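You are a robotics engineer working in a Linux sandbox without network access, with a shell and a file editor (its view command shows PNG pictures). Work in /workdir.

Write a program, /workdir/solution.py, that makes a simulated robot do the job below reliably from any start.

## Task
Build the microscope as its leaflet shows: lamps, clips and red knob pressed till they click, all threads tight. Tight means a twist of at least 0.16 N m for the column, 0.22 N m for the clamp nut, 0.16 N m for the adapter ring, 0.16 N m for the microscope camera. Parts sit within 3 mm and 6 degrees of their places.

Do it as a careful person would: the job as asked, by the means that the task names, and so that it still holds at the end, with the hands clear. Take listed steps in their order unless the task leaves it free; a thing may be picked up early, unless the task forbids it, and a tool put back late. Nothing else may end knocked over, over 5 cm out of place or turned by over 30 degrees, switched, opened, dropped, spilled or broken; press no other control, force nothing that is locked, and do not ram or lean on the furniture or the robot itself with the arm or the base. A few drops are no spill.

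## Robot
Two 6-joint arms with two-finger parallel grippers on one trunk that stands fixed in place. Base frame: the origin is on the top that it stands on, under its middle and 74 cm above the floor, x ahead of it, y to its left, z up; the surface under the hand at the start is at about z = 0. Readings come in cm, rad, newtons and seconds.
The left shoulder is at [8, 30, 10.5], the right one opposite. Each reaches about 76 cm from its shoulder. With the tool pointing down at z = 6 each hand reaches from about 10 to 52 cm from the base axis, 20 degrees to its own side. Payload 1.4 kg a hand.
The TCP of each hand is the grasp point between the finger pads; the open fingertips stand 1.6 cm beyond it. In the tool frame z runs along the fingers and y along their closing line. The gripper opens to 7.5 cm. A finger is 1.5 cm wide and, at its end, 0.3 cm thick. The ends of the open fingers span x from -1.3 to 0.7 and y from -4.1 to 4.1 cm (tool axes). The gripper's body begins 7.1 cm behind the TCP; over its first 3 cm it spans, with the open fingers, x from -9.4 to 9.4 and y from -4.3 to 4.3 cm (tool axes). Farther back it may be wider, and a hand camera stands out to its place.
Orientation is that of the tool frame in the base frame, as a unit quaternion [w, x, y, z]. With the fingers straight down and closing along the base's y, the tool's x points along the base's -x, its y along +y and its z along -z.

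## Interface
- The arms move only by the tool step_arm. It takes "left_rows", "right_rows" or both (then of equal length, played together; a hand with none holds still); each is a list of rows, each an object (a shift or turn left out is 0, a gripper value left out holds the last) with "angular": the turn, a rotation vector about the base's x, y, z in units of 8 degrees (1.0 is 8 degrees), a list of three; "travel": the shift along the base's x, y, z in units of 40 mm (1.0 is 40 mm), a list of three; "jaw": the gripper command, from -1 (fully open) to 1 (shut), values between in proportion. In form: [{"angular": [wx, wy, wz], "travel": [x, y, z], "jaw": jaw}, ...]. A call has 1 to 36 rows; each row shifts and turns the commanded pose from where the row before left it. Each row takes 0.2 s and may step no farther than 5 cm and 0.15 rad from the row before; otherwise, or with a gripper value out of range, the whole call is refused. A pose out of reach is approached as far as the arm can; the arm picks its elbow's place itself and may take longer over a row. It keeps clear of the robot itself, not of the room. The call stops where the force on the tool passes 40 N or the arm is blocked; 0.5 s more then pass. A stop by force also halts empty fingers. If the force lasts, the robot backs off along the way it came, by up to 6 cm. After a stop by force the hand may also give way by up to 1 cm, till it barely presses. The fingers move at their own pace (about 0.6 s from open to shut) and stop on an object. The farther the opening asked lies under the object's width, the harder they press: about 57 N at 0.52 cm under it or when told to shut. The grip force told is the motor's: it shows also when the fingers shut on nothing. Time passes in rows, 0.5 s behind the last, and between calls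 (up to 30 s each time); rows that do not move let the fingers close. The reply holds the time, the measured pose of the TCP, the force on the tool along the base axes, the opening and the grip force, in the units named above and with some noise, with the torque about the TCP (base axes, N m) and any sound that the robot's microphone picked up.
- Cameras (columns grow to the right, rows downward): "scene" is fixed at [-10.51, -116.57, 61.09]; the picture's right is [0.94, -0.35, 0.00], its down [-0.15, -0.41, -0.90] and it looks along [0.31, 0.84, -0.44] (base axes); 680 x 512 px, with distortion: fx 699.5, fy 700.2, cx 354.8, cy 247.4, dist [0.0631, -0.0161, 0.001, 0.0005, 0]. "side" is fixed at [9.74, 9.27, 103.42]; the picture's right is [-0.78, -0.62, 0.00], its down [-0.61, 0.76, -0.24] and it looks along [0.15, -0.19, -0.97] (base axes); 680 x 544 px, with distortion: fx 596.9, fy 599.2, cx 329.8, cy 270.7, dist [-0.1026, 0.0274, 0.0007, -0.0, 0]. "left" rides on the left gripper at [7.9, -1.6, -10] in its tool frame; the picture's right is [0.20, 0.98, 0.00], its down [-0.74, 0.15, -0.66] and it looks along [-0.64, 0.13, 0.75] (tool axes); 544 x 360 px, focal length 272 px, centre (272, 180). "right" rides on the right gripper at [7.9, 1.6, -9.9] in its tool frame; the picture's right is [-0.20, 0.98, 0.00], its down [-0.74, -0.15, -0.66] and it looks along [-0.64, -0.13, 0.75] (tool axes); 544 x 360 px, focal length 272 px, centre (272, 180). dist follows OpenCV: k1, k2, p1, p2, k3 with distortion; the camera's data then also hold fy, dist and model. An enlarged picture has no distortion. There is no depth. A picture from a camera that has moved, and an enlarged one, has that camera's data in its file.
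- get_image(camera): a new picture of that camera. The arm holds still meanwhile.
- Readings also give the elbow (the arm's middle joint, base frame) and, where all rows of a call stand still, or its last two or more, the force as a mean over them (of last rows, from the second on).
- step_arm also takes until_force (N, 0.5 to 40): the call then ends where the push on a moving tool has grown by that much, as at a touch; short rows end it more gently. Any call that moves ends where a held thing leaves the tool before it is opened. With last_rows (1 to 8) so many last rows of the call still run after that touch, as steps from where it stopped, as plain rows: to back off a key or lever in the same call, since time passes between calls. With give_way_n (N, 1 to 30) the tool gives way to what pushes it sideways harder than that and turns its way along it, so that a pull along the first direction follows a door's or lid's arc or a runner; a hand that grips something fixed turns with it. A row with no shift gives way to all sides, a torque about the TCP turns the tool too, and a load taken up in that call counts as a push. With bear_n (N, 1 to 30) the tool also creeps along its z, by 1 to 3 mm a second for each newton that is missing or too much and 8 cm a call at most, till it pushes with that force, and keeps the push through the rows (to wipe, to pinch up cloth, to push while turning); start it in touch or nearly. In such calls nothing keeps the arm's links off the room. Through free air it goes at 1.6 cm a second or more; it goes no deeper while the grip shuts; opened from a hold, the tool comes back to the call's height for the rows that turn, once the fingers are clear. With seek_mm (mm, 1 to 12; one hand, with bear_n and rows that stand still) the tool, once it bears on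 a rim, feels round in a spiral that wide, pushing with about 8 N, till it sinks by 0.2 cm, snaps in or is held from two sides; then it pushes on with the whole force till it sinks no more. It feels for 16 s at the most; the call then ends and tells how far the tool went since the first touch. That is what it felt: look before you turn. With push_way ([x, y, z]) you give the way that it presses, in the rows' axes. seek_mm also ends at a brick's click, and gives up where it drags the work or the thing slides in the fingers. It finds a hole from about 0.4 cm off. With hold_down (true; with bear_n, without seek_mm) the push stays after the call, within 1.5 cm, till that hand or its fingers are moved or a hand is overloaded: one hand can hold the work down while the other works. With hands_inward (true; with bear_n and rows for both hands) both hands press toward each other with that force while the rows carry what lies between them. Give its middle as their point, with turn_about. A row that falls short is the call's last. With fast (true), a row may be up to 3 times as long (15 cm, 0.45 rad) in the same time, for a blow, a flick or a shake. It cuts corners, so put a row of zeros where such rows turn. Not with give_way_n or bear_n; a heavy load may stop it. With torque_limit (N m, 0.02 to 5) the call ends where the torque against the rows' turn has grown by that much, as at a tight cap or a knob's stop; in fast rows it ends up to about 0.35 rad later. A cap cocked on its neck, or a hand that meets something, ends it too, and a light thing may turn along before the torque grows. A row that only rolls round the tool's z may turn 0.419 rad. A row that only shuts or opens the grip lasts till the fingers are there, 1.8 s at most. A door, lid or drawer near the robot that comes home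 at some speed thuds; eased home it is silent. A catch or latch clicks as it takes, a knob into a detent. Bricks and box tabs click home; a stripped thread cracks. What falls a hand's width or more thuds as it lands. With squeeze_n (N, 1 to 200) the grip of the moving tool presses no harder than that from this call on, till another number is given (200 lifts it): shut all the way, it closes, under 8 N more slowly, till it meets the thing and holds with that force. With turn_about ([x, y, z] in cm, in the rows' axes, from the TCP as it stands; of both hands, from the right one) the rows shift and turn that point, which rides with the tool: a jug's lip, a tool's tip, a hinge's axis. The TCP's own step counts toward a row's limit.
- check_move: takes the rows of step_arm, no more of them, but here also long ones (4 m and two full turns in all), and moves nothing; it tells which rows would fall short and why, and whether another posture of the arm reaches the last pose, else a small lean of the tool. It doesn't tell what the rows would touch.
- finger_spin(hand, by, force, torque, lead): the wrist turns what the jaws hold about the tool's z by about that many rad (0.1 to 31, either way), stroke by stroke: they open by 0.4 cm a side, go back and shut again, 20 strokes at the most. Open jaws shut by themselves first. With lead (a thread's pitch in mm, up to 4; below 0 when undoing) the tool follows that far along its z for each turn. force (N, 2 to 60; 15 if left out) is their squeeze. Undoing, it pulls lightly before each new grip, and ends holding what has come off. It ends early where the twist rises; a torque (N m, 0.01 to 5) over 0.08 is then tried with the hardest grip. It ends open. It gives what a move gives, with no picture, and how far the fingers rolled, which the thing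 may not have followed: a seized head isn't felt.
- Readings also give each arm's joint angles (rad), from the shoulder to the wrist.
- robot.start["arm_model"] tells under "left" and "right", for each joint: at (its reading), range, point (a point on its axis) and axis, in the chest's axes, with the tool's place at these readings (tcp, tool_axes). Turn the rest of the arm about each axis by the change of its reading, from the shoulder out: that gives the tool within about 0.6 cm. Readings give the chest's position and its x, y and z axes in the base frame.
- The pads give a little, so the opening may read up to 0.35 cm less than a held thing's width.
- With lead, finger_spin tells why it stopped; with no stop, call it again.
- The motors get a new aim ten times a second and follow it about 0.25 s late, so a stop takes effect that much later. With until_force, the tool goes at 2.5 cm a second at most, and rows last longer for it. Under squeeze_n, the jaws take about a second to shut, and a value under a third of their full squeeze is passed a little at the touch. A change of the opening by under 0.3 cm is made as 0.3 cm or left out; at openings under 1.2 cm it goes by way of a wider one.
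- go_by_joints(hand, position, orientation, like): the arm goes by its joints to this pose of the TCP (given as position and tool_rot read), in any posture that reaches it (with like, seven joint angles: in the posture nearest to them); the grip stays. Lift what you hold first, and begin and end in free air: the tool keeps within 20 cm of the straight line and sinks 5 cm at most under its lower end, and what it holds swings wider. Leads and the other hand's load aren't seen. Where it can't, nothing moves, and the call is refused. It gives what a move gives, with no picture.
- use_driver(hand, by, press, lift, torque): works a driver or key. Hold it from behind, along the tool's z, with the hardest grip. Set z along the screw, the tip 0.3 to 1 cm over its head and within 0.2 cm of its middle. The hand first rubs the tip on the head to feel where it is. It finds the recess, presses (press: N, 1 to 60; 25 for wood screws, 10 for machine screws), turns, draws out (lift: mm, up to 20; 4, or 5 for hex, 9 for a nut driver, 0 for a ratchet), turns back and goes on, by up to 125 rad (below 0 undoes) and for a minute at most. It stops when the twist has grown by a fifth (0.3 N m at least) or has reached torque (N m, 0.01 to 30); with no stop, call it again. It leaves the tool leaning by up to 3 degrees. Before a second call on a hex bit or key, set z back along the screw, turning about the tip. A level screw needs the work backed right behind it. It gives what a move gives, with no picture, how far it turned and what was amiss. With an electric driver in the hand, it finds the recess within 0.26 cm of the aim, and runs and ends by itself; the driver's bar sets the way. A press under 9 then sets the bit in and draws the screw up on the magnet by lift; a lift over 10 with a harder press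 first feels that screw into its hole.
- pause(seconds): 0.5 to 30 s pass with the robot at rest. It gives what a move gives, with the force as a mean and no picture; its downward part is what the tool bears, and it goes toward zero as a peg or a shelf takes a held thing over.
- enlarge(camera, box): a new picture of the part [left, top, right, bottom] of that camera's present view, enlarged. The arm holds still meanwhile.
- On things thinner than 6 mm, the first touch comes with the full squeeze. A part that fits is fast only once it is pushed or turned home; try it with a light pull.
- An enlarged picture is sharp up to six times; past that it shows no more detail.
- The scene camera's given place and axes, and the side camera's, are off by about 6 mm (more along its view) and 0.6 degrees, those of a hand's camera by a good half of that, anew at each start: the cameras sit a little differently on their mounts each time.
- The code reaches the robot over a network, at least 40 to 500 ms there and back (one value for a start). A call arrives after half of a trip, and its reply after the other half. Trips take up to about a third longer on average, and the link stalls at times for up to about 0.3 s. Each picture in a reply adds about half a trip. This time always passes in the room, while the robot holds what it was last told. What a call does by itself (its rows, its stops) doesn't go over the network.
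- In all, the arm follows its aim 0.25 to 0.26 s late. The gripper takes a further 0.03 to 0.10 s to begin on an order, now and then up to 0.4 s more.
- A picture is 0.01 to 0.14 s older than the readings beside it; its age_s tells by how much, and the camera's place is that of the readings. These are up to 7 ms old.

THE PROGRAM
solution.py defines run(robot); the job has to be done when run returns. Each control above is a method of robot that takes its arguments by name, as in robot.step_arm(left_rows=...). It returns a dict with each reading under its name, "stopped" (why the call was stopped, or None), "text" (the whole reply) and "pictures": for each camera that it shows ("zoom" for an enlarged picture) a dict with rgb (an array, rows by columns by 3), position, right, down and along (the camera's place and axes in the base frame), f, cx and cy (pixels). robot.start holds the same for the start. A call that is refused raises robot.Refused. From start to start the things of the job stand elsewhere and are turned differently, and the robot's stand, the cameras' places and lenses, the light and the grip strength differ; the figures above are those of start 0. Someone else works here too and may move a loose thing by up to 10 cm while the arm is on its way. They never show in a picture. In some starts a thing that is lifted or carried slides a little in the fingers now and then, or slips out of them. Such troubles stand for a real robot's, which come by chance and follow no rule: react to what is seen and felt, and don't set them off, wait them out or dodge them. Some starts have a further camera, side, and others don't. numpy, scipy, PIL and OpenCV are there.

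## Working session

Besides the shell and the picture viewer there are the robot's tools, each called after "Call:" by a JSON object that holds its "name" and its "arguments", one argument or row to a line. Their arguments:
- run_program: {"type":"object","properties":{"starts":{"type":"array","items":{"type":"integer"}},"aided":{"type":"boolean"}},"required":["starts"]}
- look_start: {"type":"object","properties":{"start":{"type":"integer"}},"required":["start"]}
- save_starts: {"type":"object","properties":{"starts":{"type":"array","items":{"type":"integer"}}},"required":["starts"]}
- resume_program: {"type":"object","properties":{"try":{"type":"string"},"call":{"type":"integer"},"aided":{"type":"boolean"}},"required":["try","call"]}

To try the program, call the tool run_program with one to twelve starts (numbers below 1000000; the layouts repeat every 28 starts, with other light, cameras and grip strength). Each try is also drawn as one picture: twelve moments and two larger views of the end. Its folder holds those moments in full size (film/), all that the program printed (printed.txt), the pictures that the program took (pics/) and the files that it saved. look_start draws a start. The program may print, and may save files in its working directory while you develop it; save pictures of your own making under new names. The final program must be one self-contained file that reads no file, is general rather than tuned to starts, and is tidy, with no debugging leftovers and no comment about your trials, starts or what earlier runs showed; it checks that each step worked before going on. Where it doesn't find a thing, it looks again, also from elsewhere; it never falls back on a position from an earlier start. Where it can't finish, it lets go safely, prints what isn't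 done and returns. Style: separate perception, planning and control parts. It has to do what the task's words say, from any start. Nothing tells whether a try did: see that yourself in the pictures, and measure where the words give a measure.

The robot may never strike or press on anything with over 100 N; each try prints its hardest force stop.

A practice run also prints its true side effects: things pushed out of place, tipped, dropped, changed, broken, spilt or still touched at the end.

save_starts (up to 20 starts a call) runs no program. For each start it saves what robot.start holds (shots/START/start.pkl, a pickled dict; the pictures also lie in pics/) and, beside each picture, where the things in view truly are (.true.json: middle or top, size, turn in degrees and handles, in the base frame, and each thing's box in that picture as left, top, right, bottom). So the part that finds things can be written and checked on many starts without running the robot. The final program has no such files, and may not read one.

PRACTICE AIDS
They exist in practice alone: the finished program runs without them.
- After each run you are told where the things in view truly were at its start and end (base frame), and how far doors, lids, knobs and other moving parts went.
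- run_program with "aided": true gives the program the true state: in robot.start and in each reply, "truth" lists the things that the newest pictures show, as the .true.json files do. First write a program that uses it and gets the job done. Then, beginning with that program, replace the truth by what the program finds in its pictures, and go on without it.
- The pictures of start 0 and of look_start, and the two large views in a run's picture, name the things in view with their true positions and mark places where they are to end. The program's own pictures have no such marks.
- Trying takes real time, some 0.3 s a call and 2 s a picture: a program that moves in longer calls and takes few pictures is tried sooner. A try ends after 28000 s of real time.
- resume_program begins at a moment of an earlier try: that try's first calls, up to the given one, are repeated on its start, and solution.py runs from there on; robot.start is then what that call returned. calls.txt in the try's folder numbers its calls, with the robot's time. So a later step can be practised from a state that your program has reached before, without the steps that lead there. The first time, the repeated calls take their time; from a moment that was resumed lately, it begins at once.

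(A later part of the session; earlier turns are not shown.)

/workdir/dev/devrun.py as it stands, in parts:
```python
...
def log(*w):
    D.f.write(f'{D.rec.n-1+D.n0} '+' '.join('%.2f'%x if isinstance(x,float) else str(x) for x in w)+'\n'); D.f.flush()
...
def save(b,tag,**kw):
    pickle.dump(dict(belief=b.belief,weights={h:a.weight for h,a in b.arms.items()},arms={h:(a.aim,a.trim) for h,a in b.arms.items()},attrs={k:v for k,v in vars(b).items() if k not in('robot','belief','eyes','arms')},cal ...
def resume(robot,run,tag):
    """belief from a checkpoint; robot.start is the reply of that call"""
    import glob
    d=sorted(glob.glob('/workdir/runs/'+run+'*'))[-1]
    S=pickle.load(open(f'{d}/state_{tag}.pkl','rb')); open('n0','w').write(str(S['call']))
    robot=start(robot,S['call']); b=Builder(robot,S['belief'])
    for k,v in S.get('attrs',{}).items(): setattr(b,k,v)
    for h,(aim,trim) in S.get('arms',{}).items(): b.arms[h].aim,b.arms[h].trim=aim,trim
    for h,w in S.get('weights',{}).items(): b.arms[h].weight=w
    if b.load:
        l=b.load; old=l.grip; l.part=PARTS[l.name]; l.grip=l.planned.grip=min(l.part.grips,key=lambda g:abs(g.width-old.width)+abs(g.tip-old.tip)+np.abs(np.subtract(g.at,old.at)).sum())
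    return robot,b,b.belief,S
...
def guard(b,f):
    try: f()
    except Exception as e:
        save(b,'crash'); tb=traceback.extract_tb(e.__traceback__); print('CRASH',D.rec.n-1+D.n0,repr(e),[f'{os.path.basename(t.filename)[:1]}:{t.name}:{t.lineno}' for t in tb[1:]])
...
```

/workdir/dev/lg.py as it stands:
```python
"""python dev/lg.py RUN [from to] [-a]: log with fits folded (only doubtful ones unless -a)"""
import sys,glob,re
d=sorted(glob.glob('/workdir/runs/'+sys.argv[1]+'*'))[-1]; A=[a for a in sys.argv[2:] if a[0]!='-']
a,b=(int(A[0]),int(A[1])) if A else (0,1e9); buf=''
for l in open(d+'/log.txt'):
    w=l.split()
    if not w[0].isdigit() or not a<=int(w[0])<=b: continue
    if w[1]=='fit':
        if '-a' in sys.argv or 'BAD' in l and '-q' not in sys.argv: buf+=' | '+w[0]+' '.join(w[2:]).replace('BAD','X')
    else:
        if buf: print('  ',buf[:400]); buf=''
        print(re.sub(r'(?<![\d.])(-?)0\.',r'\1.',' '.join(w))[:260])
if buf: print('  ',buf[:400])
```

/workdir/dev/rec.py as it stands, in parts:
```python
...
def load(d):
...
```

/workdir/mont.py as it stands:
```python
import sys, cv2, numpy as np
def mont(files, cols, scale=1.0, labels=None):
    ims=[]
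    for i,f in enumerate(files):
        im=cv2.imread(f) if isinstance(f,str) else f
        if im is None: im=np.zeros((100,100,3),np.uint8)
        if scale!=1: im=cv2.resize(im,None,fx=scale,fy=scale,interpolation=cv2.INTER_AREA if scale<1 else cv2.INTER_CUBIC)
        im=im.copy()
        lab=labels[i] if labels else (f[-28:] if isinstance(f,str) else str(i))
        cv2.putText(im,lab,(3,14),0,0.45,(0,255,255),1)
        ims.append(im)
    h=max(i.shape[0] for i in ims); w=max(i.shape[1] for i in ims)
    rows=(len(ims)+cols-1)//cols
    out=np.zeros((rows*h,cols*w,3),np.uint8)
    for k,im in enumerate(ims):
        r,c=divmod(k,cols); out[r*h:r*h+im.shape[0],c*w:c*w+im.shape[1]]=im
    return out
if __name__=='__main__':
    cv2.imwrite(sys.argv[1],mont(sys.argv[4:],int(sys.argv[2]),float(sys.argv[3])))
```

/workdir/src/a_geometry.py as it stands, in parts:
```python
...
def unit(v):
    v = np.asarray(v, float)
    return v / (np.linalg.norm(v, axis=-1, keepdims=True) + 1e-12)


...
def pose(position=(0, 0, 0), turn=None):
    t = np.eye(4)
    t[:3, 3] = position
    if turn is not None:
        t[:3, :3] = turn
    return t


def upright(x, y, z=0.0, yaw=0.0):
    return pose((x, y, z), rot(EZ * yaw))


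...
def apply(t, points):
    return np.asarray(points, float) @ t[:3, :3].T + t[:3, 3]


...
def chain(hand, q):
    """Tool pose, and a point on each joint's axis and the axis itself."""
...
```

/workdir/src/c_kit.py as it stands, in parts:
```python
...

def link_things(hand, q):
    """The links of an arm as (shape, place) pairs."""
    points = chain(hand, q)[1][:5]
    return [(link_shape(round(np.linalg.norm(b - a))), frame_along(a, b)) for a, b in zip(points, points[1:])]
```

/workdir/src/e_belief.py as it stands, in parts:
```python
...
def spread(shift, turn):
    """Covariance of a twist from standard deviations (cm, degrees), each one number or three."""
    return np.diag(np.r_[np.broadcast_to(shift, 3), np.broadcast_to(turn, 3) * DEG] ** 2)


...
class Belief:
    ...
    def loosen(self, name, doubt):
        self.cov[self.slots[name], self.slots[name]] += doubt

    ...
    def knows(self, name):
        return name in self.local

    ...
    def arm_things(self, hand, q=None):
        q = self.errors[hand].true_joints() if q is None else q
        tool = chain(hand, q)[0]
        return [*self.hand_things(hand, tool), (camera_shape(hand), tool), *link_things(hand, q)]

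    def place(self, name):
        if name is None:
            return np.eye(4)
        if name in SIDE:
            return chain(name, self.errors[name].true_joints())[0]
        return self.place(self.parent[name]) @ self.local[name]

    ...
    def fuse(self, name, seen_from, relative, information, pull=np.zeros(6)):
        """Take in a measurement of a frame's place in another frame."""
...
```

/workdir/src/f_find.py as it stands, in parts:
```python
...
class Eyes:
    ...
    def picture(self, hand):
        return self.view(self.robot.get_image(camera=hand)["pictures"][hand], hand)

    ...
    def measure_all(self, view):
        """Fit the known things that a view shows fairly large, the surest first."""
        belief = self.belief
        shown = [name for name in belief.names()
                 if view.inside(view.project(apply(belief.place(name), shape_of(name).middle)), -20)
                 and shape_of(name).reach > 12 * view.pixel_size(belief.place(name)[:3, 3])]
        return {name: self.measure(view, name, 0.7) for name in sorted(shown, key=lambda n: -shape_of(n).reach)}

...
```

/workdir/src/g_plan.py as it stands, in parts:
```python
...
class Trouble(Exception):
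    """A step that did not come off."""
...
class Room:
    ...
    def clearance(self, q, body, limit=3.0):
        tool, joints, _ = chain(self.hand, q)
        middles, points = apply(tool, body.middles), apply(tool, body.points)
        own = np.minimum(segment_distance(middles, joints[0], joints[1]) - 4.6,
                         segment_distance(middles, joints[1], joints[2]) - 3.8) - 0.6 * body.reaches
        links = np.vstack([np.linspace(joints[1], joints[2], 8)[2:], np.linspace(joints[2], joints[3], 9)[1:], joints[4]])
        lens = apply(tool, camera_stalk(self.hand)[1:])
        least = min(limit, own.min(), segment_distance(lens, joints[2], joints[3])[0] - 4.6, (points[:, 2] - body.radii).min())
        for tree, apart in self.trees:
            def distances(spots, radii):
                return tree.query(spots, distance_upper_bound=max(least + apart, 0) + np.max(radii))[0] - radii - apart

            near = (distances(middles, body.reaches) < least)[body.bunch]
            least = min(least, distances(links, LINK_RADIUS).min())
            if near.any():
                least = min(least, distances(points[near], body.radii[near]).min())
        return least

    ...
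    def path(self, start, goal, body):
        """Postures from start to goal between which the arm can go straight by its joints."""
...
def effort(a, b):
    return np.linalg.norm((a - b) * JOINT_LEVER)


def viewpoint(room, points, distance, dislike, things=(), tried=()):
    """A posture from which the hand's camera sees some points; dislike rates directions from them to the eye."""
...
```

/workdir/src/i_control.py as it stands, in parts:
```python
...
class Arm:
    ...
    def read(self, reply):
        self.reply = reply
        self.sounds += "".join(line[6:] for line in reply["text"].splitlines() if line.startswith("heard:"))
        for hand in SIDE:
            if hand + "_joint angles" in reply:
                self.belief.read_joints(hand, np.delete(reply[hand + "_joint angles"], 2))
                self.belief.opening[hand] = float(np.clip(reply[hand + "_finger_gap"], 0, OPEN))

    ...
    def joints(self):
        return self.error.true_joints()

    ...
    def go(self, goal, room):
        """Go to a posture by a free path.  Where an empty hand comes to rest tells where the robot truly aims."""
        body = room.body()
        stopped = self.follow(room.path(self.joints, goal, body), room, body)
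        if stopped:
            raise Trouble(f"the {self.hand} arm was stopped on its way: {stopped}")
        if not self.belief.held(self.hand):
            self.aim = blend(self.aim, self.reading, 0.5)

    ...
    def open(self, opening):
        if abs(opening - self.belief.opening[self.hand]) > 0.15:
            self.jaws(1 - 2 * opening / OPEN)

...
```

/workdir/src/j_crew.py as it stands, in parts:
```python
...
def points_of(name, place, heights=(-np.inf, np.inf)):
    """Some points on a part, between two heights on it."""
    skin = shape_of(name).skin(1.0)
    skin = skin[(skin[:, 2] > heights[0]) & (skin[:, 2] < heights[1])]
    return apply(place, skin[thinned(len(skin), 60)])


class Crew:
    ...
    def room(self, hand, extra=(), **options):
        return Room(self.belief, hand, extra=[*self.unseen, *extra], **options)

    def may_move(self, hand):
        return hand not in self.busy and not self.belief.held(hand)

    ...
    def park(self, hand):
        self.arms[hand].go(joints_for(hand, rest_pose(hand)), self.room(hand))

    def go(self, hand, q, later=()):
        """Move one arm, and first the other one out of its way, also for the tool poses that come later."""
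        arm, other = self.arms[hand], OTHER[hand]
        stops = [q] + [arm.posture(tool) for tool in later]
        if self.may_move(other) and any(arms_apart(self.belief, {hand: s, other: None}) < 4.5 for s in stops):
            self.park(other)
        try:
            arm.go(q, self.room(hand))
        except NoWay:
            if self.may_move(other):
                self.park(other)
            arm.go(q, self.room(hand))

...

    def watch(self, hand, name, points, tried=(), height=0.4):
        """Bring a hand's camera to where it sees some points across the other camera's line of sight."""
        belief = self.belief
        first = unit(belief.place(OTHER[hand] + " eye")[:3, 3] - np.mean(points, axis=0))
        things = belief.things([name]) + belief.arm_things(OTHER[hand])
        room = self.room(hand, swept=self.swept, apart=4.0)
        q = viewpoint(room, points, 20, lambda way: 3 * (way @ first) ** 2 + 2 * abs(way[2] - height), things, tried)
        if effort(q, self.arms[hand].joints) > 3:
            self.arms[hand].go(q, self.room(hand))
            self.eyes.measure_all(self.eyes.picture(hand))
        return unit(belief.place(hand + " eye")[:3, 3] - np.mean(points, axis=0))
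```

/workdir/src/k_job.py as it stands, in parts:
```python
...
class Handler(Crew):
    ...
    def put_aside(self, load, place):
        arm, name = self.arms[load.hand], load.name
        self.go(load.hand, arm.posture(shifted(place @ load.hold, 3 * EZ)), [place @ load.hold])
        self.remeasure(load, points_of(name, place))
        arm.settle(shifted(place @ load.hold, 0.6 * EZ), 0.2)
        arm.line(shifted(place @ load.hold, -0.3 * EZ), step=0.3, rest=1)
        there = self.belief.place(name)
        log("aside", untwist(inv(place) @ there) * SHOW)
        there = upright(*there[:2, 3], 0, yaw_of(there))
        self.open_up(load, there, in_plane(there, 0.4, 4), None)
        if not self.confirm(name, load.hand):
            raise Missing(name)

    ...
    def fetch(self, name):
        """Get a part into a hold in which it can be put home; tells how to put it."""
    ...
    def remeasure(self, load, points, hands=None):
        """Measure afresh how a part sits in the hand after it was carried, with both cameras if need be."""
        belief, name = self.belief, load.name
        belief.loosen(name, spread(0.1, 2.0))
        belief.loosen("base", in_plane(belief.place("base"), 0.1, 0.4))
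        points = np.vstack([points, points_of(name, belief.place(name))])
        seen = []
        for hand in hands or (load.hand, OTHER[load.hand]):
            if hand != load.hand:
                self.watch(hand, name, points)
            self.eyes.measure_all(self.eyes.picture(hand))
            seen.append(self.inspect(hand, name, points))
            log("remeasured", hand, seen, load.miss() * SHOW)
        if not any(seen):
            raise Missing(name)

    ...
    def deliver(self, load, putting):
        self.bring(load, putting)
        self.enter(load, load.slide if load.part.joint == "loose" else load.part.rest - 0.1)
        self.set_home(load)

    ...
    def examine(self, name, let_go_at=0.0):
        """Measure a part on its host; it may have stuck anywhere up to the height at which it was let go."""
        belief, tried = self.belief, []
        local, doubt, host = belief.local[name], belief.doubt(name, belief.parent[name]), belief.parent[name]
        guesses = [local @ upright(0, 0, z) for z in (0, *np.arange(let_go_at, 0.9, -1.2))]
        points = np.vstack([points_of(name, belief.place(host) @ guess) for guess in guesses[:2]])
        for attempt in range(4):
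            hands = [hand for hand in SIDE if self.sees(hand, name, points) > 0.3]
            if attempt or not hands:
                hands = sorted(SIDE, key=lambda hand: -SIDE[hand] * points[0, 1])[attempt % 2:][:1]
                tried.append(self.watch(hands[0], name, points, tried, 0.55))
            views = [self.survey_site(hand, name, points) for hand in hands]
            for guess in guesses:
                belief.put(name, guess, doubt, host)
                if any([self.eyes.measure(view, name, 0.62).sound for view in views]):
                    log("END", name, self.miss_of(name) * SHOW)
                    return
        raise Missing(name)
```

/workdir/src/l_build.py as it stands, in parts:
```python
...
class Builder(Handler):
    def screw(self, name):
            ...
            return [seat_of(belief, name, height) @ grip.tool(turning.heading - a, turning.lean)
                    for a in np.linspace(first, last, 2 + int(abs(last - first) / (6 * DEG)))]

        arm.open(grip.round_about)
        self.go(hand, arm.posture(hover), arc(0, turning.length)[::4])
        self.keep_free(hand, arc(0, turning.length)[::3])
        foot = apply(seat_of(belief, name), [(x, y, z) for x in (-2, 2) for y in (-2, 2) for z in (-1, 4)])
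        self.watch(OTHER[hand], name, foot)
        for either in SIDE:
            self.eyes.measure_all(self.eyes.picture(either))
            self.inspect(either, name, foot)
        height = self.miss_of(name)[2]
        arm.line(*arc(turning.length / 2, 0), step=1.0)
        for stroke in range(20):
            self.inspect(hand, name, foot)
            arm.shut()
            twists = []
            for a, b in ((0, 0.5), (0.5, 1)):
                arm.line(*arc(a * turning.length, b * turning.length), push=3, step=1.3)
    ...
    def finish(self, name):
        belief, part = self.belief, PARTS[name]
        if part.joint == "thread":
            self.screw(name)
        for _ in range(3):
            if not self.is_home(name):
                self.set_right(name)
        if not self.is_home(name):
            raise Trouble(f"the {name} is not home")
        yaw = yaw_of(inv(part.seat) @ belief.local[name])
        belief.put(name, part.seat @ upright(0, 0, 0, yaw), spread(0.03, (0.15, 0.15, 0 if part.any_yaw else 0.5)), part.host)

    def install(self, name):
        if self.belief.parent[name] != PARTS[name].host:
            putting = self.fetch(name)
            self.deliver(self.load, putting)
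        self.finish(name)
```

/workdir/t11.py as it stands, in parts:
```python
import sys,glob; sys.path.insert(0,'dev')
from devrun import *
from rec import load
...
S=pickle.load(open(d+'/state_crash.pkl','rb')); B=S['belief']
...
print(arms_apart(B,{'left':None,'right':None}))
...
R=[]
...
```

View /workdir/v/a.png

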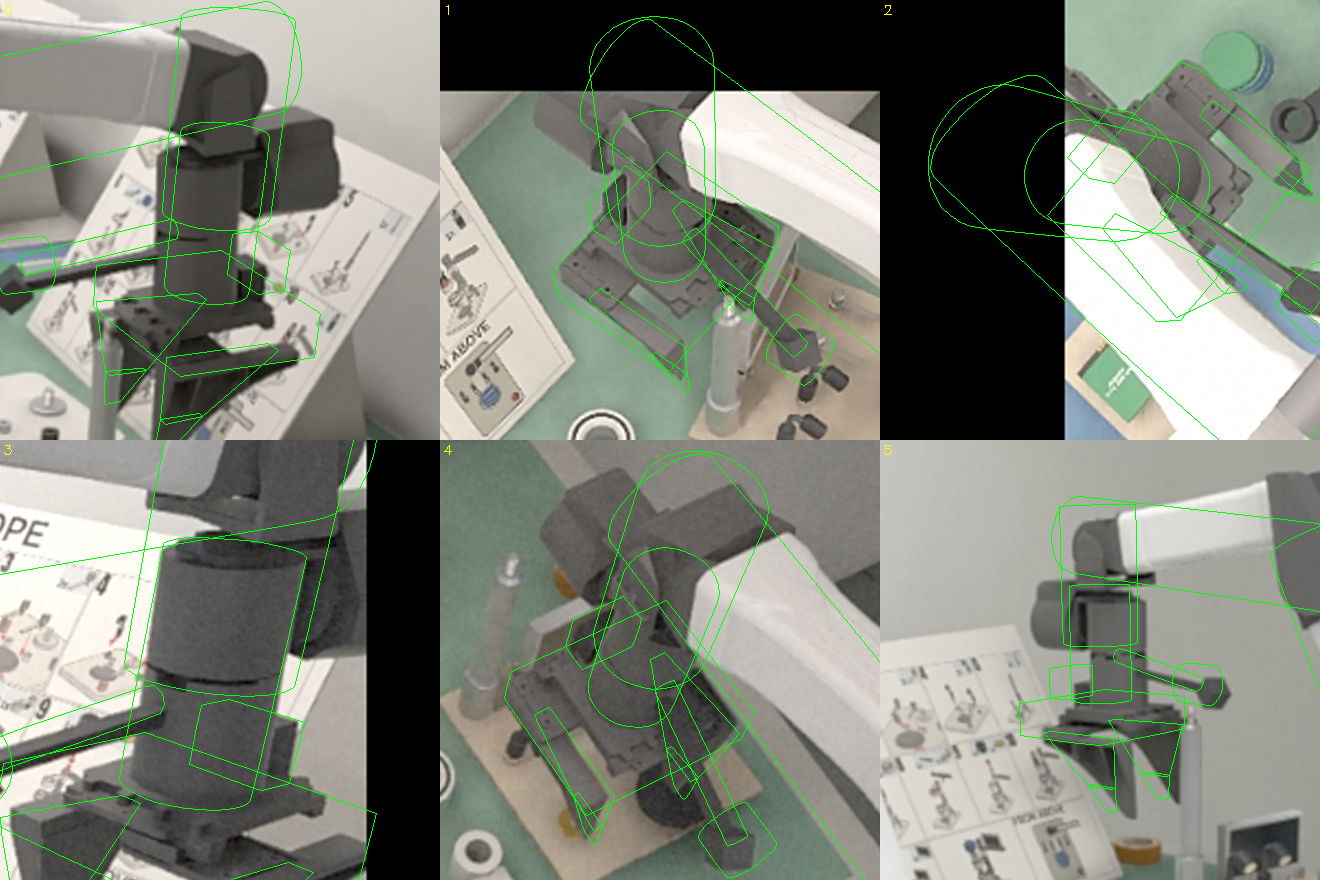

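```bash
cd /workdir && python - <<'EOF'
p='/workdir/src/c_kit.py'; s=open(p).read()
s=s.replace('''def link_things(hand, q):
    """The links of an arm as (shape, place) pairs."""
    points = chain(hand, q)[1][:5]
''','''def skeleton(hand, q):
    """The tool's pose, and points along the arm: foot, shoulder, elbow, wrist, knuckle and the end of its motor."""
    tool, points, axes = chain(hand, q)
    return tool, np.vstack([points[:5], points[4] + 6.2 * SIDE[hand] * axes[4]])


def link_things(hand, q):
    """The links of an arm as (shape, place) pairs."""
    points = skeleton(hand, q)[1]
''')
open(p,'w').write(s)
p='/workdir/src/g_plan.py'; s=open(p).read()
s=s.replace("        tool, joints, _ = chain(self.hand, q)\n        middles","        tool, joints = skeleton(self.hand, q)\n        middles")
s=s.replace("np.linspace(joints[2], joints[3], 9)[1:], joints[4]])","np.linspace(joints[2], joints[3], 9)[1:],\n                           np.linspace(joints[4], joints[5], 3)])")
open(p,'w').write(s)
p='/workdir/src/j_crew.py'; s=open(p).read()
s=s.replace('''        except NoWay:
            if self.may_move(other):
                self.park(other)
            arm.go(q, self.room(hand))''','''        except NoWay:
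            if self.may_move(other):
                self.park(other)
            arm.go(q, self.room(hand, apart=2.5))''')
open(p,'w').write(s)
p='/workdir/src/i_control.py'; s=open(p).read()
s=s.replace('''        if stopped:
            raise Trouble(f"the {self.hand} arm was stopped on its way: {stopped}")''','''        if stopped:
            raise (NoWay if "other arm" in stopped else Trouble)(f"the {self.hand} arm was stopped on its way: {stopped}")''')
open(p,'w').write(s)
EOF
python t11.py 023 | sed -n 12,13p | cut -c1-200
cat > solution.py <<'EOF'
import sys; sys.path.insert(0,'/workdir/dev')
from devrun import *
def run(robot):
    robot,b,B,S=resume(robot,'023','collar')
    def main():
        for n in ('lamp bracket','spacer','ring light','focus arm','screen bracket'):
            b.install(n); save(b,n)
    guard(b,main)
EOF
```

```text
 [ 33.   4.  20.]] [36.88  7.97  4.38]
lamp bracket 20
```

Call:
{"name": "resume_program", "arguments": {
  "try": "023_start0",
  "call": 432
}}

```text
start 0: the program ran to its end; ended at 861 s after 163 calls; force stops 0; side effects: scope shelf is still touched; picture: runs/024_start0/film.png
truly, at the start (base frame, cm): microscope base middle [37.6, -6.6, 2.0], turned -84.0 degrees; stage plate middle [25.7, -41.9, 1.8], turned -75.0 degrees; collar middle [12.3, 4.8, 0.6], turned -98.0 degrees; lamp bracket middle [28.3, 8.7, 1.0], turned -92.0 degrees; ring light middle [44.2, -21.2, 1.1], turned -75.0 degrees; spacer tube middle [22.8, 17.0, 2.3], turned -99.0 degrees; focus arm middle [30.8, -21.0, 2.0], turned -89.0 degrees; screen bracket middle [45.6, 17.5, 0.9], turned -104.0 degrees; brass washer middle [25.2, -33.6, 1.7], turned -75.0 degrees; zoom lens middle [34.6, 21.3, 4.8],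 turned -89.0 degrees; small monitor middle [40.9, -39.0, 4.4], turned -75.0 degrees; stage clip middle [34.0, -40.3, 1.9], turned -75.0 degrees; spot lamp middle [31.1, -31.0, 4.4], turned -75.0 degrees; stage clip middle [35.1, -44.7, 1.9], turned -75.0 degrees; spot lamp middle [32.3, -35.6, 4.4], turned -75.0 degrees; dimmer knob middle [32.1, 15.3, 0.9], turned -65.0 degrees
truly, at the end (base frame, cm): microscope base middle [37.4, -6.8, 2.0], turned -86.0 degrees; stage plate middle [35.0, -7.0, 2.3], turned 48.0 degrees; collar middle [44.9, -6.2, 8.2], turned -145.0 degrees; lamp bracket middle [39.1, -6.7, 9.7], turned -85.0 degrees; ring light middle [34.8, -7.1, 9.9], turned -110.0 degrees; spacer tube middle [44.9, -6.2, 13.1], turned -111.0 degrees; focus arm middle [39.5, -6.7, 17.3], turned -85.0 degrees; screen bracket middle [18.5, -4.5, 3.6], turned -62.0 degrees; brass washer middle [25.0, -33.7, 1.7], turned -75.0 degrees; zoom lens middle [34.6, 21.3, 4.8], turned -89.0 degrees; small monitor middle [40.8, -38.9, 4.4], turned -75.0 degrees; stage clip middle [37.2, -4.6, 3.1], turned -86.0 degrees; spot lamp middle [39.9, -0.8, 5.7], turned -86.0 degrees; stage clip middle [37.6, -9.0, 3.2], turned -86.0 degrees; spot lamp middle [40.9, -12.3, 5.6], turned -90.0 degrees; dimmer knob middle [29.4, -13.3, 3.2], turned 7.0 degrees
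CRASH 595 NoWay('no free path for the right arm') ['s:main:7', 'l:install:83', 'k:fetch:152', 'k:put_aside:115', 'k:remeasure:166', 'j:watch:160', 'i:go:111', 'g:path:149']
```

```bash
cd /workdir; python dev/lg.py 024 -q
```

```text
434 TAKE lamp bracket right 35.00 120.00 .25 (0, 0)
441 at grasp [-.03 -.02 .06 -.09 .04 .1 ]
442 width 3.29 3.40
444 in hand True [ .12 -.22 .09 -.36 -.72 .94] force [-.1 -1.2 -1. ]
448 remeasured right [np.True_] [ .12 -.16 14.7 -.5 -.5 .13]
452 remeasured left [np.True_, np.True_] [ .12 -.16 14.77 -.13 .08 .34]
457 aligned [ .01 .04 12.46 -.25 .08 .14]
458 lowered 11.19 [ .11 -.02 11.14 .01 -.01 .14] [1.7 1.4 .6]
459 lowered 9.73 [ .11 -.01 9.67 -.11 -.07 .14] [-.7 -.7 -2. ]
460 lowered 8.31 [ .08 -.05 8.37 .12 -.06 .17] [ .9 -.1 -.1]
461 lowered 6.89 [ .04 -.01 6.86 .17 -.08 .07] [4.2 1.1 2.3]
463 squaring [-.03 -.09 6.84 .1 -.04 .21]
466 let go [-.03 -.09 6.84 .1 -.04 .21]
468 END lamp bracket [ .03 -.02 .08 1.26 .08 .54]
468 SAVED lamp bracket
470 TAKE spacer right 49.00 72.00 2.60 (0, 0)
479 at grasp [-.07 .02 .04 .18 -.03 -.16]
480 width 2.88 3.00
482 in hand True [-.07 -.18 -.01 .39 .04 -.01] force [-.1 .6 -1.3]
485 remeasured right [np.True_] [-.19 -.18 12.69 -.37 .21 .06]
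489 remeasured left [np.True_, np.True_] [-.17 -.17 12.7 -.56 .19 .02]
496 aligned [-.05 .02 10.52 .13 .03 .07]
497 lowered 9.19 [-.02 .04 9.72 .66 -.68 .07] [.9 .1 1.6]
498 nudged [-.03 -.06 8.73 -.44 .36 -.12] [2.29 .85 1.57]
499 lowered 6.94 [ .04 .04 7.11 .08 -.28 .05] [3.2 1.1 2.2]
500 lowered 5.15 [ .05 .01 5.25 -.02 -.25 .11] [2.2 .8 . ]
501 lowered 3.36 [ .06 -.01 3.41 -.02 -.24 .09] [2.7 1.7 .9]
502 lowered 1.57 [ .08 -.01 1.79 .31 -.58 -. ] [1.7 .2 1.1]
505 let go [ .08 -.01 1.79 .31 -.58 -. ]
507 END spacer [.02 .03 .19 .74 .07 . ]
507 SAVED spacer
509 TAKE ring light right 21.00 12.00 .95 (0, 0)
517 at grasp [-.02 -.03 .01 -.01 -.01 .12]
518 width 5.47 5.60
520 in hand True [-.04 -.02 -.1 -.28 .12 .09] force [ .1 -.1 -.8]
524 remeasured right [np.True_] [ .1 -.22 1.78 .44 .67 .17]
528 remeasured left [np.True_, np.True_] [ .05 -.26 1.77 .48 .72 .15]
534 aligned [ .02 .04 1.01 -.08 -.01 .15]
535 lowered .00 [-.1 .05 .02 -.1 -.09 .1 ] [2.7 2.3 .8]
538 let go [-.1 .05 .02 -.1 -.09 .1 ]
540 END ring light [-.02 -.03 -.28 1.91 .3 .02]
540 SAVED ring light
542 TAKE focus arm right 42.00 108.00 2.00 (0, 0)
548 at grasp [-.04 .05 .05 -.22 -.23 -.11]
549 width 3.41 3.60
551 in hand True [ .05 -.12 .03 -.1 -.32 .31] force [-.4 .5 -2.9]
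554 remeasured right [np.True_] [ .3 -.01 8.68 .63 .62 -.51]
558 remeasured left [np.True_, np.True_] [ .35 -.03 8.72 .71 .64 -.65]
566 aligned [ .04 .01 6.27 .45 .13 -. ]
567 lowered 4.69 [ .14 .04 5.12 .7 .25 -.12] [ .3 .4 -.8]
568 nudged [ .1 -.09 4.66 -.07 .12 -.04] [ 1.77 .99 -.38]
569 lowered 3.11 [ .14 -.02 3.2 -.14 .17 -.15] [4.1 2.3 1.2]
570 lowered 1.55 [ .12 -.02 1.64 -.1 .15 -.14] [ 2.3 2.7 -1. ]
571 lowered .00 [ .1 .01 .23 -.06 .17 -.14] [ 1.1 .8 -.9]
573 squaring [ . -.01 .28 .01 .15 -. ]
576 let go [ . -.01 .28 .01 .15 -. ]
578 END focus arm [ . .06 .14 1.21 -.02 .12]
578 SAVED focus arm
580 TAKE screen bracket left .00 .00 .25 (7, 0)
588 at grasp [ .07 -.02 .09 .08 .18 -.03]
589 width 2.21 2.30
591 in hand True [ .14 .05 .05 .13 1.5 -.13] force [ 3.8 -2.3 -.5]
591 DETOUR [16. 2. .] -60.00 None
595 remeasured left [np.True_] [-10.28 -28.9 -16.63 1.16 .06 23.39]
595 SAVED crash
```

```bash
cd /workdir && python - <<'EOF'
p='/workdir/src/j_crew.py'; s=open(p).read()
i=s.index("    def watch(self")
s=s[:i]+'''    def watch(self, hand, name, points, tried=None, height=0.4):
        """Bring a hand's camera to see some points across the other camera's line of sight, from a side not tried."""
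        belief, middle, tried = self.belief, np.mean(points, axis=0), [] if tried is None else tried
        first = unit(belief.place(OTHER[hand] + " eye")[:3, 3] - middle)
        things = belief.things([name]) + belief.arm_things(OTHER[hand])
        room = self.room(hand, swept=self.swept, apart=4.0)
        for _ in range(3):
            try:
                q = viewpoint(room, points, 20, lambda way: 3 * (way @ first) ** 2 + 2 * abs(way[2] - height), things, tried)
                tried.append(unit(apply(chain(hand, q)[0], CAMERA_MOUNT[hand][:3, 3]) - middle))
                if effort(q, self.arms[hand].joints) > 3:
                    self.arms[hand].go(q, self.room(hand))
                break
            except NoWay:
                log("no way to watch")
        self.eyes.measure_all(self.eyes.picture(hand))
'''
open(p,'w').write(s)
p='/workdir/src/k_job.py'; s=open(p).read()
s=s.replace("tried.append(self.watch(hands[0], name, points, tried, 0.55))","self.watch(hands[0], name, points, tried, 0.55)")
s=s.replace('''            if hand != load.hand:
                self.watch(hand, name, points)
            self.eyes.measure_all(self.eyes.picture(hand))
''','''            if hand == load.hand:
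                self.eyes.measure_all(self.eyes.picture(hand))
            else:
                self.watch(hand, name, points)
''')
s=s.replace("self.remeasure(load, points_of(name, place))\n","self.remeasure(load, points_of(name, place), [load.hand])\n")
s=s.replace("log(\"remeasured\", hand, seen,","log(\"remeasured\", hand, int(seen[-1]),")
open(p,'w').write(s)
p='/workdir/src/l_build.py'; s=open(p).read()
s=s.replace('''        belief.put(name, part.seat @ upright(0, 0, 0, yaw), spread(0.03, (0.15, 0.15, 0 if part.any_yaw else 0.5)), part.host)
''','''        belief.fuse(name, part.host, part.seat @ upright(0, 0, 0, yaw), np.linalg.inv(spread((0.04, 0.04, 0.08), (0.8, 0.8, 90))))
''')
s=s.replace('''    def install(self, name):
''','''    def allow_settling(self):
        """Parts that lie loosely on the microscope may have shifted a little."""
        for name, part in PARTS.items():
            if part.joint == "loose" and self.belief.knows(name) and self.belief.parent[name] == part.host:
                self.belief.loosen(name, spread(0.02, (0.4, 0.4, 0 if part.any_yaw else 0.6)))

    def install(self, name):
        self.allow_settling()
''')
s=s.replace('''        for either in SIDE:
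            self.eyes.measure_all(self.eyes.picture(either))
''','''        self.eyes.measure_all(self.eyes.picture(hand))
        for either in SIDE:
''')
open(p,'w').write(s)
EOF
cat > solution.py <<'EOF'
import sys; sys.path.insert(0,'/workdir/dev')
from devrun import *
def run(robot):
    robot,b,B,S=resume(robot,'024','focus arm')
    for n in ('lamp bracket','focus arm'): B.local[n]=B.local[n]@pose((0,0,.05),rot(EX*1.2*DEG))
    def main():
        for n in ('screen bracket','washer'):
            b.install(n); save(b,n)
        p=b.fetch('nut'); b.deliver(b.load,p); save(b,'nut on')
        b.screw('nut'); save(b,'nut')
    guard(b,main)
EOF
```

```text
(no output)
```

Call:
{"name": "resume_program", "arguments": {
  "try": "024_start0",
  "call": 578
}}

```text
start 0: the program ran to its end; ended at 850 s after 14 calls; force stops 2, the hardest at 42 N; side effects: scope shelf is still touched; scope leaflet is still touched; picture: runs/025_start0/film.png
truly, at the start (base frame, cm): microscope base middle [37.6, -6.6, 2.0], turned -84.0 degrees; stage plate middle [25.7, -41.9, 1.8], turned -75.0 degrees; collar middle [12.3, 4.8, 0.6], turned -98.0 degrees; lamp bracket middle [28.3, 8.7, 1.0], turned -92.0 degrees; ring light middle [44.2, -21.2, 1.1], turned -75.0 degrees; spacer tube middle [22.8, 17.0, 2.3], turned -99.0 degrees; focus arm middle [30.8, -21.0, 2.0], turned -89.0 degrees; screen bracket middle [45.6, 17.5, 0.9], turned -104.0 degrees; brass washer middle [25.2, -33.6, 1.7], turned -75.0 degrees; zoom lens middle [34.6, 21.3, 4.8], turned -89.0 degrees; small monitor middle [40.9, -39.0, 4.4], turned -75.0 degrees; stage clip middle [34.0, -40.3, 1.9], turned -75.0 degrees; spot lamp middle [31.1, -31.0, 4.4], turned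 -75.0 degrees; stage clip middle [35.1, -44.7, 1.9], turned -75.0 degrees; spot lamp middle [32.3, -35.6, 4.4], turned -75.0 degrees; dimmer knob middle [32.1, 15.3, 0.9], turned -65.0 degrees
truly, at the end (base frame, cm): microscope base middle [36.6, -8.9, 2.0], turned -96.0 degrees; stage plate middle [34.1, -8.7, 2.3], turned 36.0 degrees; collar middle [44.1, -9.8, 8.2], turned -156.0 degrees; lamp bracket middle [33.4, 6.6, 1.0], turned -108.0 degrees; ring light middle [44.2, -21.2, 1.1], turned -75.0 degrees; spacer tube middle [22.6, 17.2, 2.3], turned -96.0 degrees; focus arm middle [30.8, -21.0, 2.0], turned -89.0 degrees; screen bracket middle [45.3, 19.5, 1.6], turned -102.0 degrees; brass washer middle [25.0, -33.7, 1.7], turned -75.0 degrees; zoom lens middle [34.6, 21.3, 4.8], turned -89.0 degrees; small monitor middle [40.8, -38.9, 4.4], turned -75.0 degrees; stage clip middle [36.9, -6.8, 3.1], turned -97.0 degrees; spot lamp middle [40.2, -3.5, 5.7], turned -97.0 degrees; stage clip middle [36.4, -11.1, 3.2], turned -97.0 degrees; spot lamp middle [39.0, -15.0, 5.6], turned -101.0 degrees; dimmer knob middle [27.6, -13.8, 3.2], turned -3.0 degrees
CRASH 592 Trouble('the right arm was stopped on its way: the arm is stretched') ['s:main:8', 'l:install:90', 'k:fetch:152', 'k:put_aside:114', 'j:go:65', 'j:park:58', 'i:go:113']
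```

```bash
cd /workdir; python dev/lg.py 025 -q
```

```text
580 TAKE screen bracket left .00 .00 .25 (7, 0)
588 at grasp [ 3.2 .1 -.02 -3.15 1.3 -1.65]
589 width 2.23 2.30
591 in hand True [ 3.41 .04 -.03 -1.45 .33 -.7 ] force [ . -.3 -.9]
591 DETOUR [20. -6. .] -90.00 None
592 SAVED crash
```

```bash
cd /workdir/runs && ls 024_start0 025_start0 | tr '\n' ' '; for r in 023 024 025; do echo; echo $r; wc -l ${r}_start0/calls.txt; sed -n '397,401p;431,446p' ${r}_start0/calls.txt | cut -c1-110 | tr '\n' '|'; done
```

```text
024_start0: calls.txt film film.png im log.txt n0 pics printed.txt rec.pkl solution.py state_crash.pkl state_focus arm.pkl state_lamp bracket.pkl state_ring light.pkl state_spacer.pkl  025_start0: calls.txt film film.png im log.txt n0 pics printed.txt rec.pkl solution.py state_crash.pkl 
023
444 023_start0/calls.txt
397 615.1 s step_arm|398 616.7 s step_arm|399 621.9 s step_arm|400 625.5 s step_arm|401 625.5 s get_image|431 655.5 s enlarge|432 655.7 s enlarge|433 658.9 s step_arm|434 662.6 s step_arm|435 662.7 s get_image|436 663.1 s get_image|437 664.6 s step_arm|438 664.7 s get_image|439 666.4 s step_arm|440 667.2 s step_arm|441 668.6 s step_arm|442 670.1 s step_arm|443 670.1 s get_image|444 675.0 s step_arm|
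024
595 024_start0/calls.txt
397 615.1 s step_arm|398 616.7 s step_arm|399 621.9 s step_arm|400 625.5 s step_arm|401 625.5 s get_image|431 655.5 s enlarge|432 655.7 s enlarge|433 660.5 s step_arm|434 664.0 s step_arm|435 664.1 s get_image|436 664.6 s get_image|437 666.1 s step_arm|438 666.1 s get_image|439 667.8 s step_arm|440 668.6 s step_arm|441 669.4 s step_arm|442 671.0 s step_arm|443 672.4 s step_arm|444 672.5 s get_image|445 680.7 s step_arm|446 684.4 s step_arm|
025
592 025_start0/calls.txt
397 615.1 s step_arm|398 616.7 s step_arm|399 621.9 s step_arm|400 625.5 s step_arm|401 625.5 s get_image|431 655.5 s enlarge|432 655.7 s enlarge|433 660.5 s step_arm|434 664.0 s step_arm|435 664.1 s get_image|436 664.6 s get_image|437 666.1 s step_arm|438 666.1 s get_image|439 667.8 s step_arm|440 668.6 s step_arm|441 669.4 s step_arm|442 671.0 s step_arm|443 672.4 s step_arm|444 672.5 s get_image|445 680.7 s step_arm|446 683.3 s step_arm|
```

```bash
cd /workdir/runs && paste 024_start0/calls.txt 025_start0/calls.txt | awk 'NR>=443 && NR<=470' | cut -c1-100; cat > ../t13.py <<'EOF'
import sys,glob; sys.path.insert(0,'/workdir/dev')
from rec import *
for r,n0 in (('024',432),('023',398)):
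  for n,name,kw,d in load(f'/workdir/runs/{r}_start0'):
    if name=='step_arm' and 431<n+n0<448: print(r,n+n0,[(k,len(v)) for k,v in kw.items() if 'rows' in k],d['right_position'],d['stopped'],[l[:90] for l in d['text'].split('\n') if 'reach' in l])
EOF
python ../t13.py
```

```text
443 672.4 s step_arm	443 672.4 s step_arm
444 672.5 s get_image	444 672.5 s get_image
445 680.7 s step_arm	445 680.7 s step_arm
446 684.4 s step_arm	446 683.3 s step_arm
447 684.6 s get_image	447 683.5 s get_image
448 684.8 s get_image	448 683.7 s get_image
449 688.4 s step_arm	449 686.9 s step_arm
450 688.5 s get_image	450 687.0 s get_image
451 688.7 s get_image	451 687.2 s get_image
452 688.9 s enlarge	452 687.4 s enlarge
453 690.2 s step_arm	453 688.6 s step_arm
454 691.0 s step_arm	454 689.4 s step_arm
455 692.2 s step_arm	455 690.6 s step_arm
456 692.2 s enlarge	456 690.7 s enlarge
457 692.5 s get_image	457 690.9 s get_image
458 694.5 s step_arm	458 692.9 s step_arm
459 695.7 s step_arm	459 694.1 s step_arm
460 696.9 s step_arm	460 695.3 s step_arm
461 698.1 s step_arm	461 696.5 s step_arm
462 698.2 s enlarge	462 696.6 s enlarge
463 698.5 s get_image	463 696.9 s get_image
464 699.5 s step_arm	464 698.0 s step_arm
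465 700.5 s step_arm	465 699.0 s step_arm
466 702.1 s step_arm	466 700.6 s step_arm
467 702.2 s enlarge	467 700.7 s enlarge
468 702.4 s get_image	468 700.9 s get_image
469 709.2 s step_arm	469 707.7 s step_arm
470 712.8 s step_arm	470 710.9 s step_arm
024 433 [('right_rows', 1)] [42.84, -8.53, 19.18] None []
024 434 [('right_rows', 14)] [32.16, 5.87, 4.96] None []
024 437 [('right_rows', 3)] [33.06, 6.45, 2.74] None []
024 439 [('right_rows', 4)] [34.36, 7.03, 1.04] None []
024 440 [('right_rows', 1)] [34.55, 7.09, 1.01] None []
024 441 [('right_rows', 1)] [34.79, 7.18, 1.05] None []
024 442 [('right_rows', 1)] [34.94, 7.36, 1.02] None []
024 443 [('right_rows', 4)] [35.09, 7.48, 2.13] None []
024 445 [('left_rows', 17)] [35.06, 7.47, 2.16] None []
024 446 [('right_rows', 15)] [45.11, -7.27, 24.22] None []
023 433 [('right_rows', 1)] [42.9, -8.61, 19.19] None []
023 434 [('right_rows', 15)] [32.12, 5.8, 4.93] None []
023 437 [('right_rows', 3)] [33.32, 6.25, 2.79] None []
023 439 [('right_rows', 4)] [34.6, 7.01, 1.11] None []
023 440 [('right_rows', 1)] [34.8, 7.15, 1.04] None []
023 441 [('right_rows', 1)] [34.78, 7.18, 1.05] None []
023 442 [('right_rows', 4)] [34.71, 6.97, 2.02] None []
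023 444 [('right_rows', 20)] [37.19, 5.72, 3.87] None ['right hand out of reach, approached as far as the arm can: row 3 (row 3: the arm would mee']
```

```bash
cd /workdir/runs && ls 025_start0/film; cat 025_start0/printed.txt | head -5 | cut -c1-200; paste 024_start0/calls.txt 025_start0/calls.txt | awk '{d=$2-$6; if (d-p>0.25||p-d>0.25) print $0, d; p=d}' | head -30
```

```text
00_655s.png
01_655s.png
02_691s.png
03_691s.png
04_732s.png
05_732s.png
06_771s.png
07_771s.png
08_812s.png
09_812s.png
10_850s.png
11_850s.png
CRASH 592 Trouble('the right arm was stopped on its way: the arm is stretched') ['s:main:8', 'l:install:90', 'k:fetch:152', 'k:put_aside:114', 'j:go:65', 'j:park:58', 'i:go:113']
446 684.4 s step_arm	446 683.3 s step_arm 1.1
449 688.4 s step_arm	449 686.9 s step_arm 1.5
470 712.8 s step_arm	470 710.9 s step_arm 1.9
522 774.2 s step_arm	522 770.6 s step_arm 3.6
537 789.2 s step_arm	537 786.2 s step_arm 3
549 804.6 s step_arm	549 801.9 s step_arm 2.7
552 811.8 s step_arm	552 806.7 s step_arm 5.1
579 837.7 s step_arm	579 835.1 s step_arm 2.6
583 842.4 s step_arm	583 840.3 s step_arm 2.1
586 844.9 s step_arm	586 843.1 s step_arm 1.8
590 849.0 s step_arm	590 847.6 s step_arm 1.4
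592 853.9 s step_arm	592 850.0 s step_arm 3.9
593 860.8 s step_arm	 860.8
595 861.4 s get_image	 861.4
```

View /workdir/runs/025_start0/film.png

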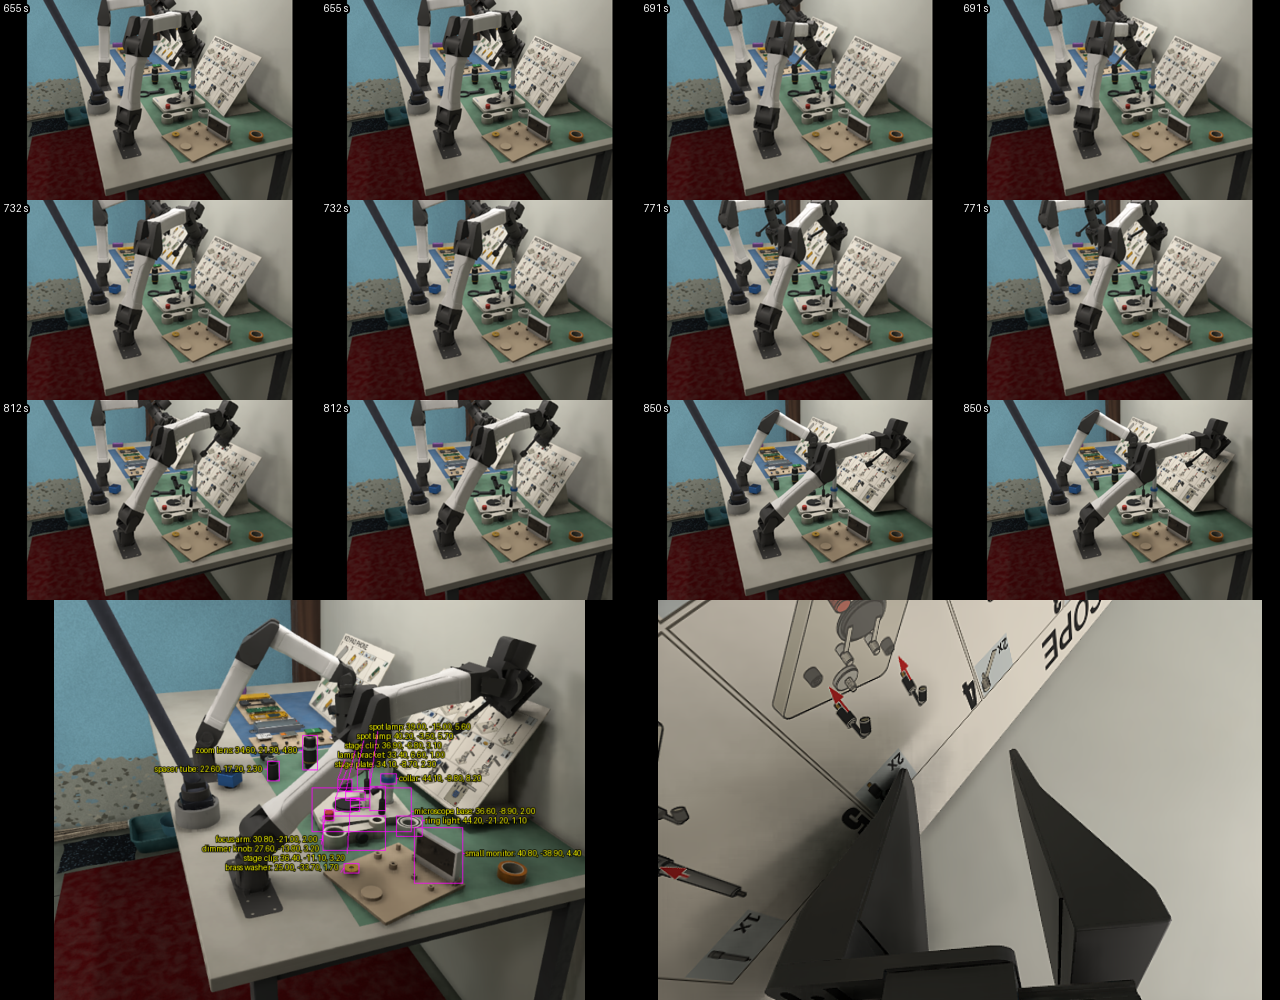

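```bash
cd /workdir && sed -i "s/def resume(robot,run,tag):/def resume(robot,run,tag,call=None):/; s/S=pickle.load(open(f'{d}\/state_{tag}.pkl','rb')); open/S=pickle.load(open(f'{d}\/state_{tag}.pkl','rb')); S['call']=call or S['call']; open/" dev/devrun.py && sed -i "s/'024','focus arm')/'024','focus arm',577)/" solution.py && grep -n "call or" dev/devrun.py | cut -c1-60
```

```text
33:    S=pickle.load(open(f'{d}/state_{tag}.pkl','rb')); S['
```

Call:
{"name": "resume_program", "arguments": {
  "try": "024_start0",
  "call": 577
}}

```text
start 0: the program ran to its end; ended at 865 s after 15 calls; force stops 0; side effects: scope shelf is still touched; picture: runs/026_start0/film.png
truly, at the start (base frame, cm): microscope base middle [37.6, -6.6, 2.0], turned -84.0 degrees; stage plate middle [25.7, -41.9, 1.8], turned -75.0 degrees; collar middle [12.3, 4.8, 0.6], turned -98.0 degrees; lamp bracket middle [28.3, 8.7, 1.0], turned -92.0 degrees; ring light middle [44.2, -21.2, 1.1], turned -75.0 degrees; spacer tube middle [22.8, 17.0, 2.3], turned -99.0 degrees; focus arm middle [30.8, -21.0, 2.0], turned -89.0 degrees; screen bracket middle [45.6, 17.5, 0.9], turned -104.0 degrees; brass washer middle [25.2, -33.6, 1.7], turned -75.0 degrees; zoom lens middle [34.6, 21.3, 4.8], turned -89.0 degrees; small monitor middle [40.9, -39.0, 4.4], turned -75.0 degrees; stage clip middle [34.0, -40.3, 1.9], turned -75.0 degrees; spot lamp middle [31.1, -31.0, 4.4], turned -75.0 degrees; stage clip middle [35.1, -44.7, 1.9], turned -75.0 degrees; spot lamp middle [32.3, -35.6, 4.4], turned -75.0 degrees; dimmer knob middle [32.1, 15.3, 0.9], turned -65.0 degrees
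truly, at the end (base frame, cm): microscope base middle [37.4, -6.8, 2.0], turned -86.0 degrees; stage plate middle [35.0, -7.0, 2.3], turned 48.0 degrees; collar middle [44.9, -6.2, 8.2], turned -145.0 degrees; lamp bracket middle [39.1, -6.7, 9.7], turned -85.0 degrees; ring light middle [34.8, -7.1, 10.0], turned -111.0 degrees; spacer tube middle [44.9, -6.2, 13.1], turned -113.0 degrees; focus arm middle [39.5, -6.7, 17.2], turned -85.0 degrees; screen bracket middle [45.6, 17.5, 2.2], turned -104.0 degrees; brass washer middle [25.0, -33.7, 1.7], turned -75.0 degrees; zoom lens middle [34.6, 21.3, 4.8], turned -89.0 degrees; small monitor middle [40.8, -38.9, 4.4], turned -75.0 degrees; stage clip middle [37.2, -4.6, 3.1], turned -86.0 degrees; spot lamp middle [39.9, -0.8, 5.7], turned -86.0 degrees; stage clip middle [37.6, -9.0, 3.2], turned -86.0 degrees; spot lamp middle [40.9, -12.3, 5.6], turned -90.0 degrees; dimmer knob middle [29.4, -13.3, 3.2], turned 7.0 degrees
CRASH 592 NoWay('no free path for the left arm') ['s:main:8', 'l:install:90', 'k:fetch:152', 'k:put_aside:114', 'j:go:71', 'i:go:111', 'g:path:149']
```

```bash
cd /workdir; python dev/lg.py 026 -q; cd runs; paste 024_start0/calls.txt 026_start0/calls.txt | awk '{d=$2-$6; if (d-p>0.25||p-d>0.25) print $0, d; p=d}' | head -3
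```

```text
579 TAKE screen bracket left .00 .00 .25 (7, 0)
587 at grasp [ .06 -.05 .12 .17 .11 -.05]
588 width 2.21 2.30
590 in hand True [ .01 .04 .04 .37 1.56 -.04] force [-2.2 .5 -.8]
590 DETOUR [16. 2. .] -60.00 None
592 SAVED crash
578 833.0 s get_image	578 839.9 s step_arm -6.9
579 837.7 s step_arm	579 842.9 s step_arm -5.2
580 840.5 s step_arm	580 842.9 s get_image -2.4
```

```bash
cd /workdir && python -c "
import cv2,glob
from mont import mont
fs=sorted(glob.glob('runs/025_start0/film/0[0-5]*')); ims=[cv2.imread(f) for f in fs]; print([i.shape for i in ims])
cv2.imwrite('v/a.png',mont([cv2.resize(i[40:330,200:490],None,fx=1.6,fy=1.6) if i.shape[1]==680 else cv2.resize(i,(464,464)) for i in ims[2:5]],3,1,['a','b','c']))"
```

```text
[(400, 640, 3), (400, 640, 3), (400, 640, 3), (400, 640, 3), (400, 640, 3), (400, 640, 3)]
```

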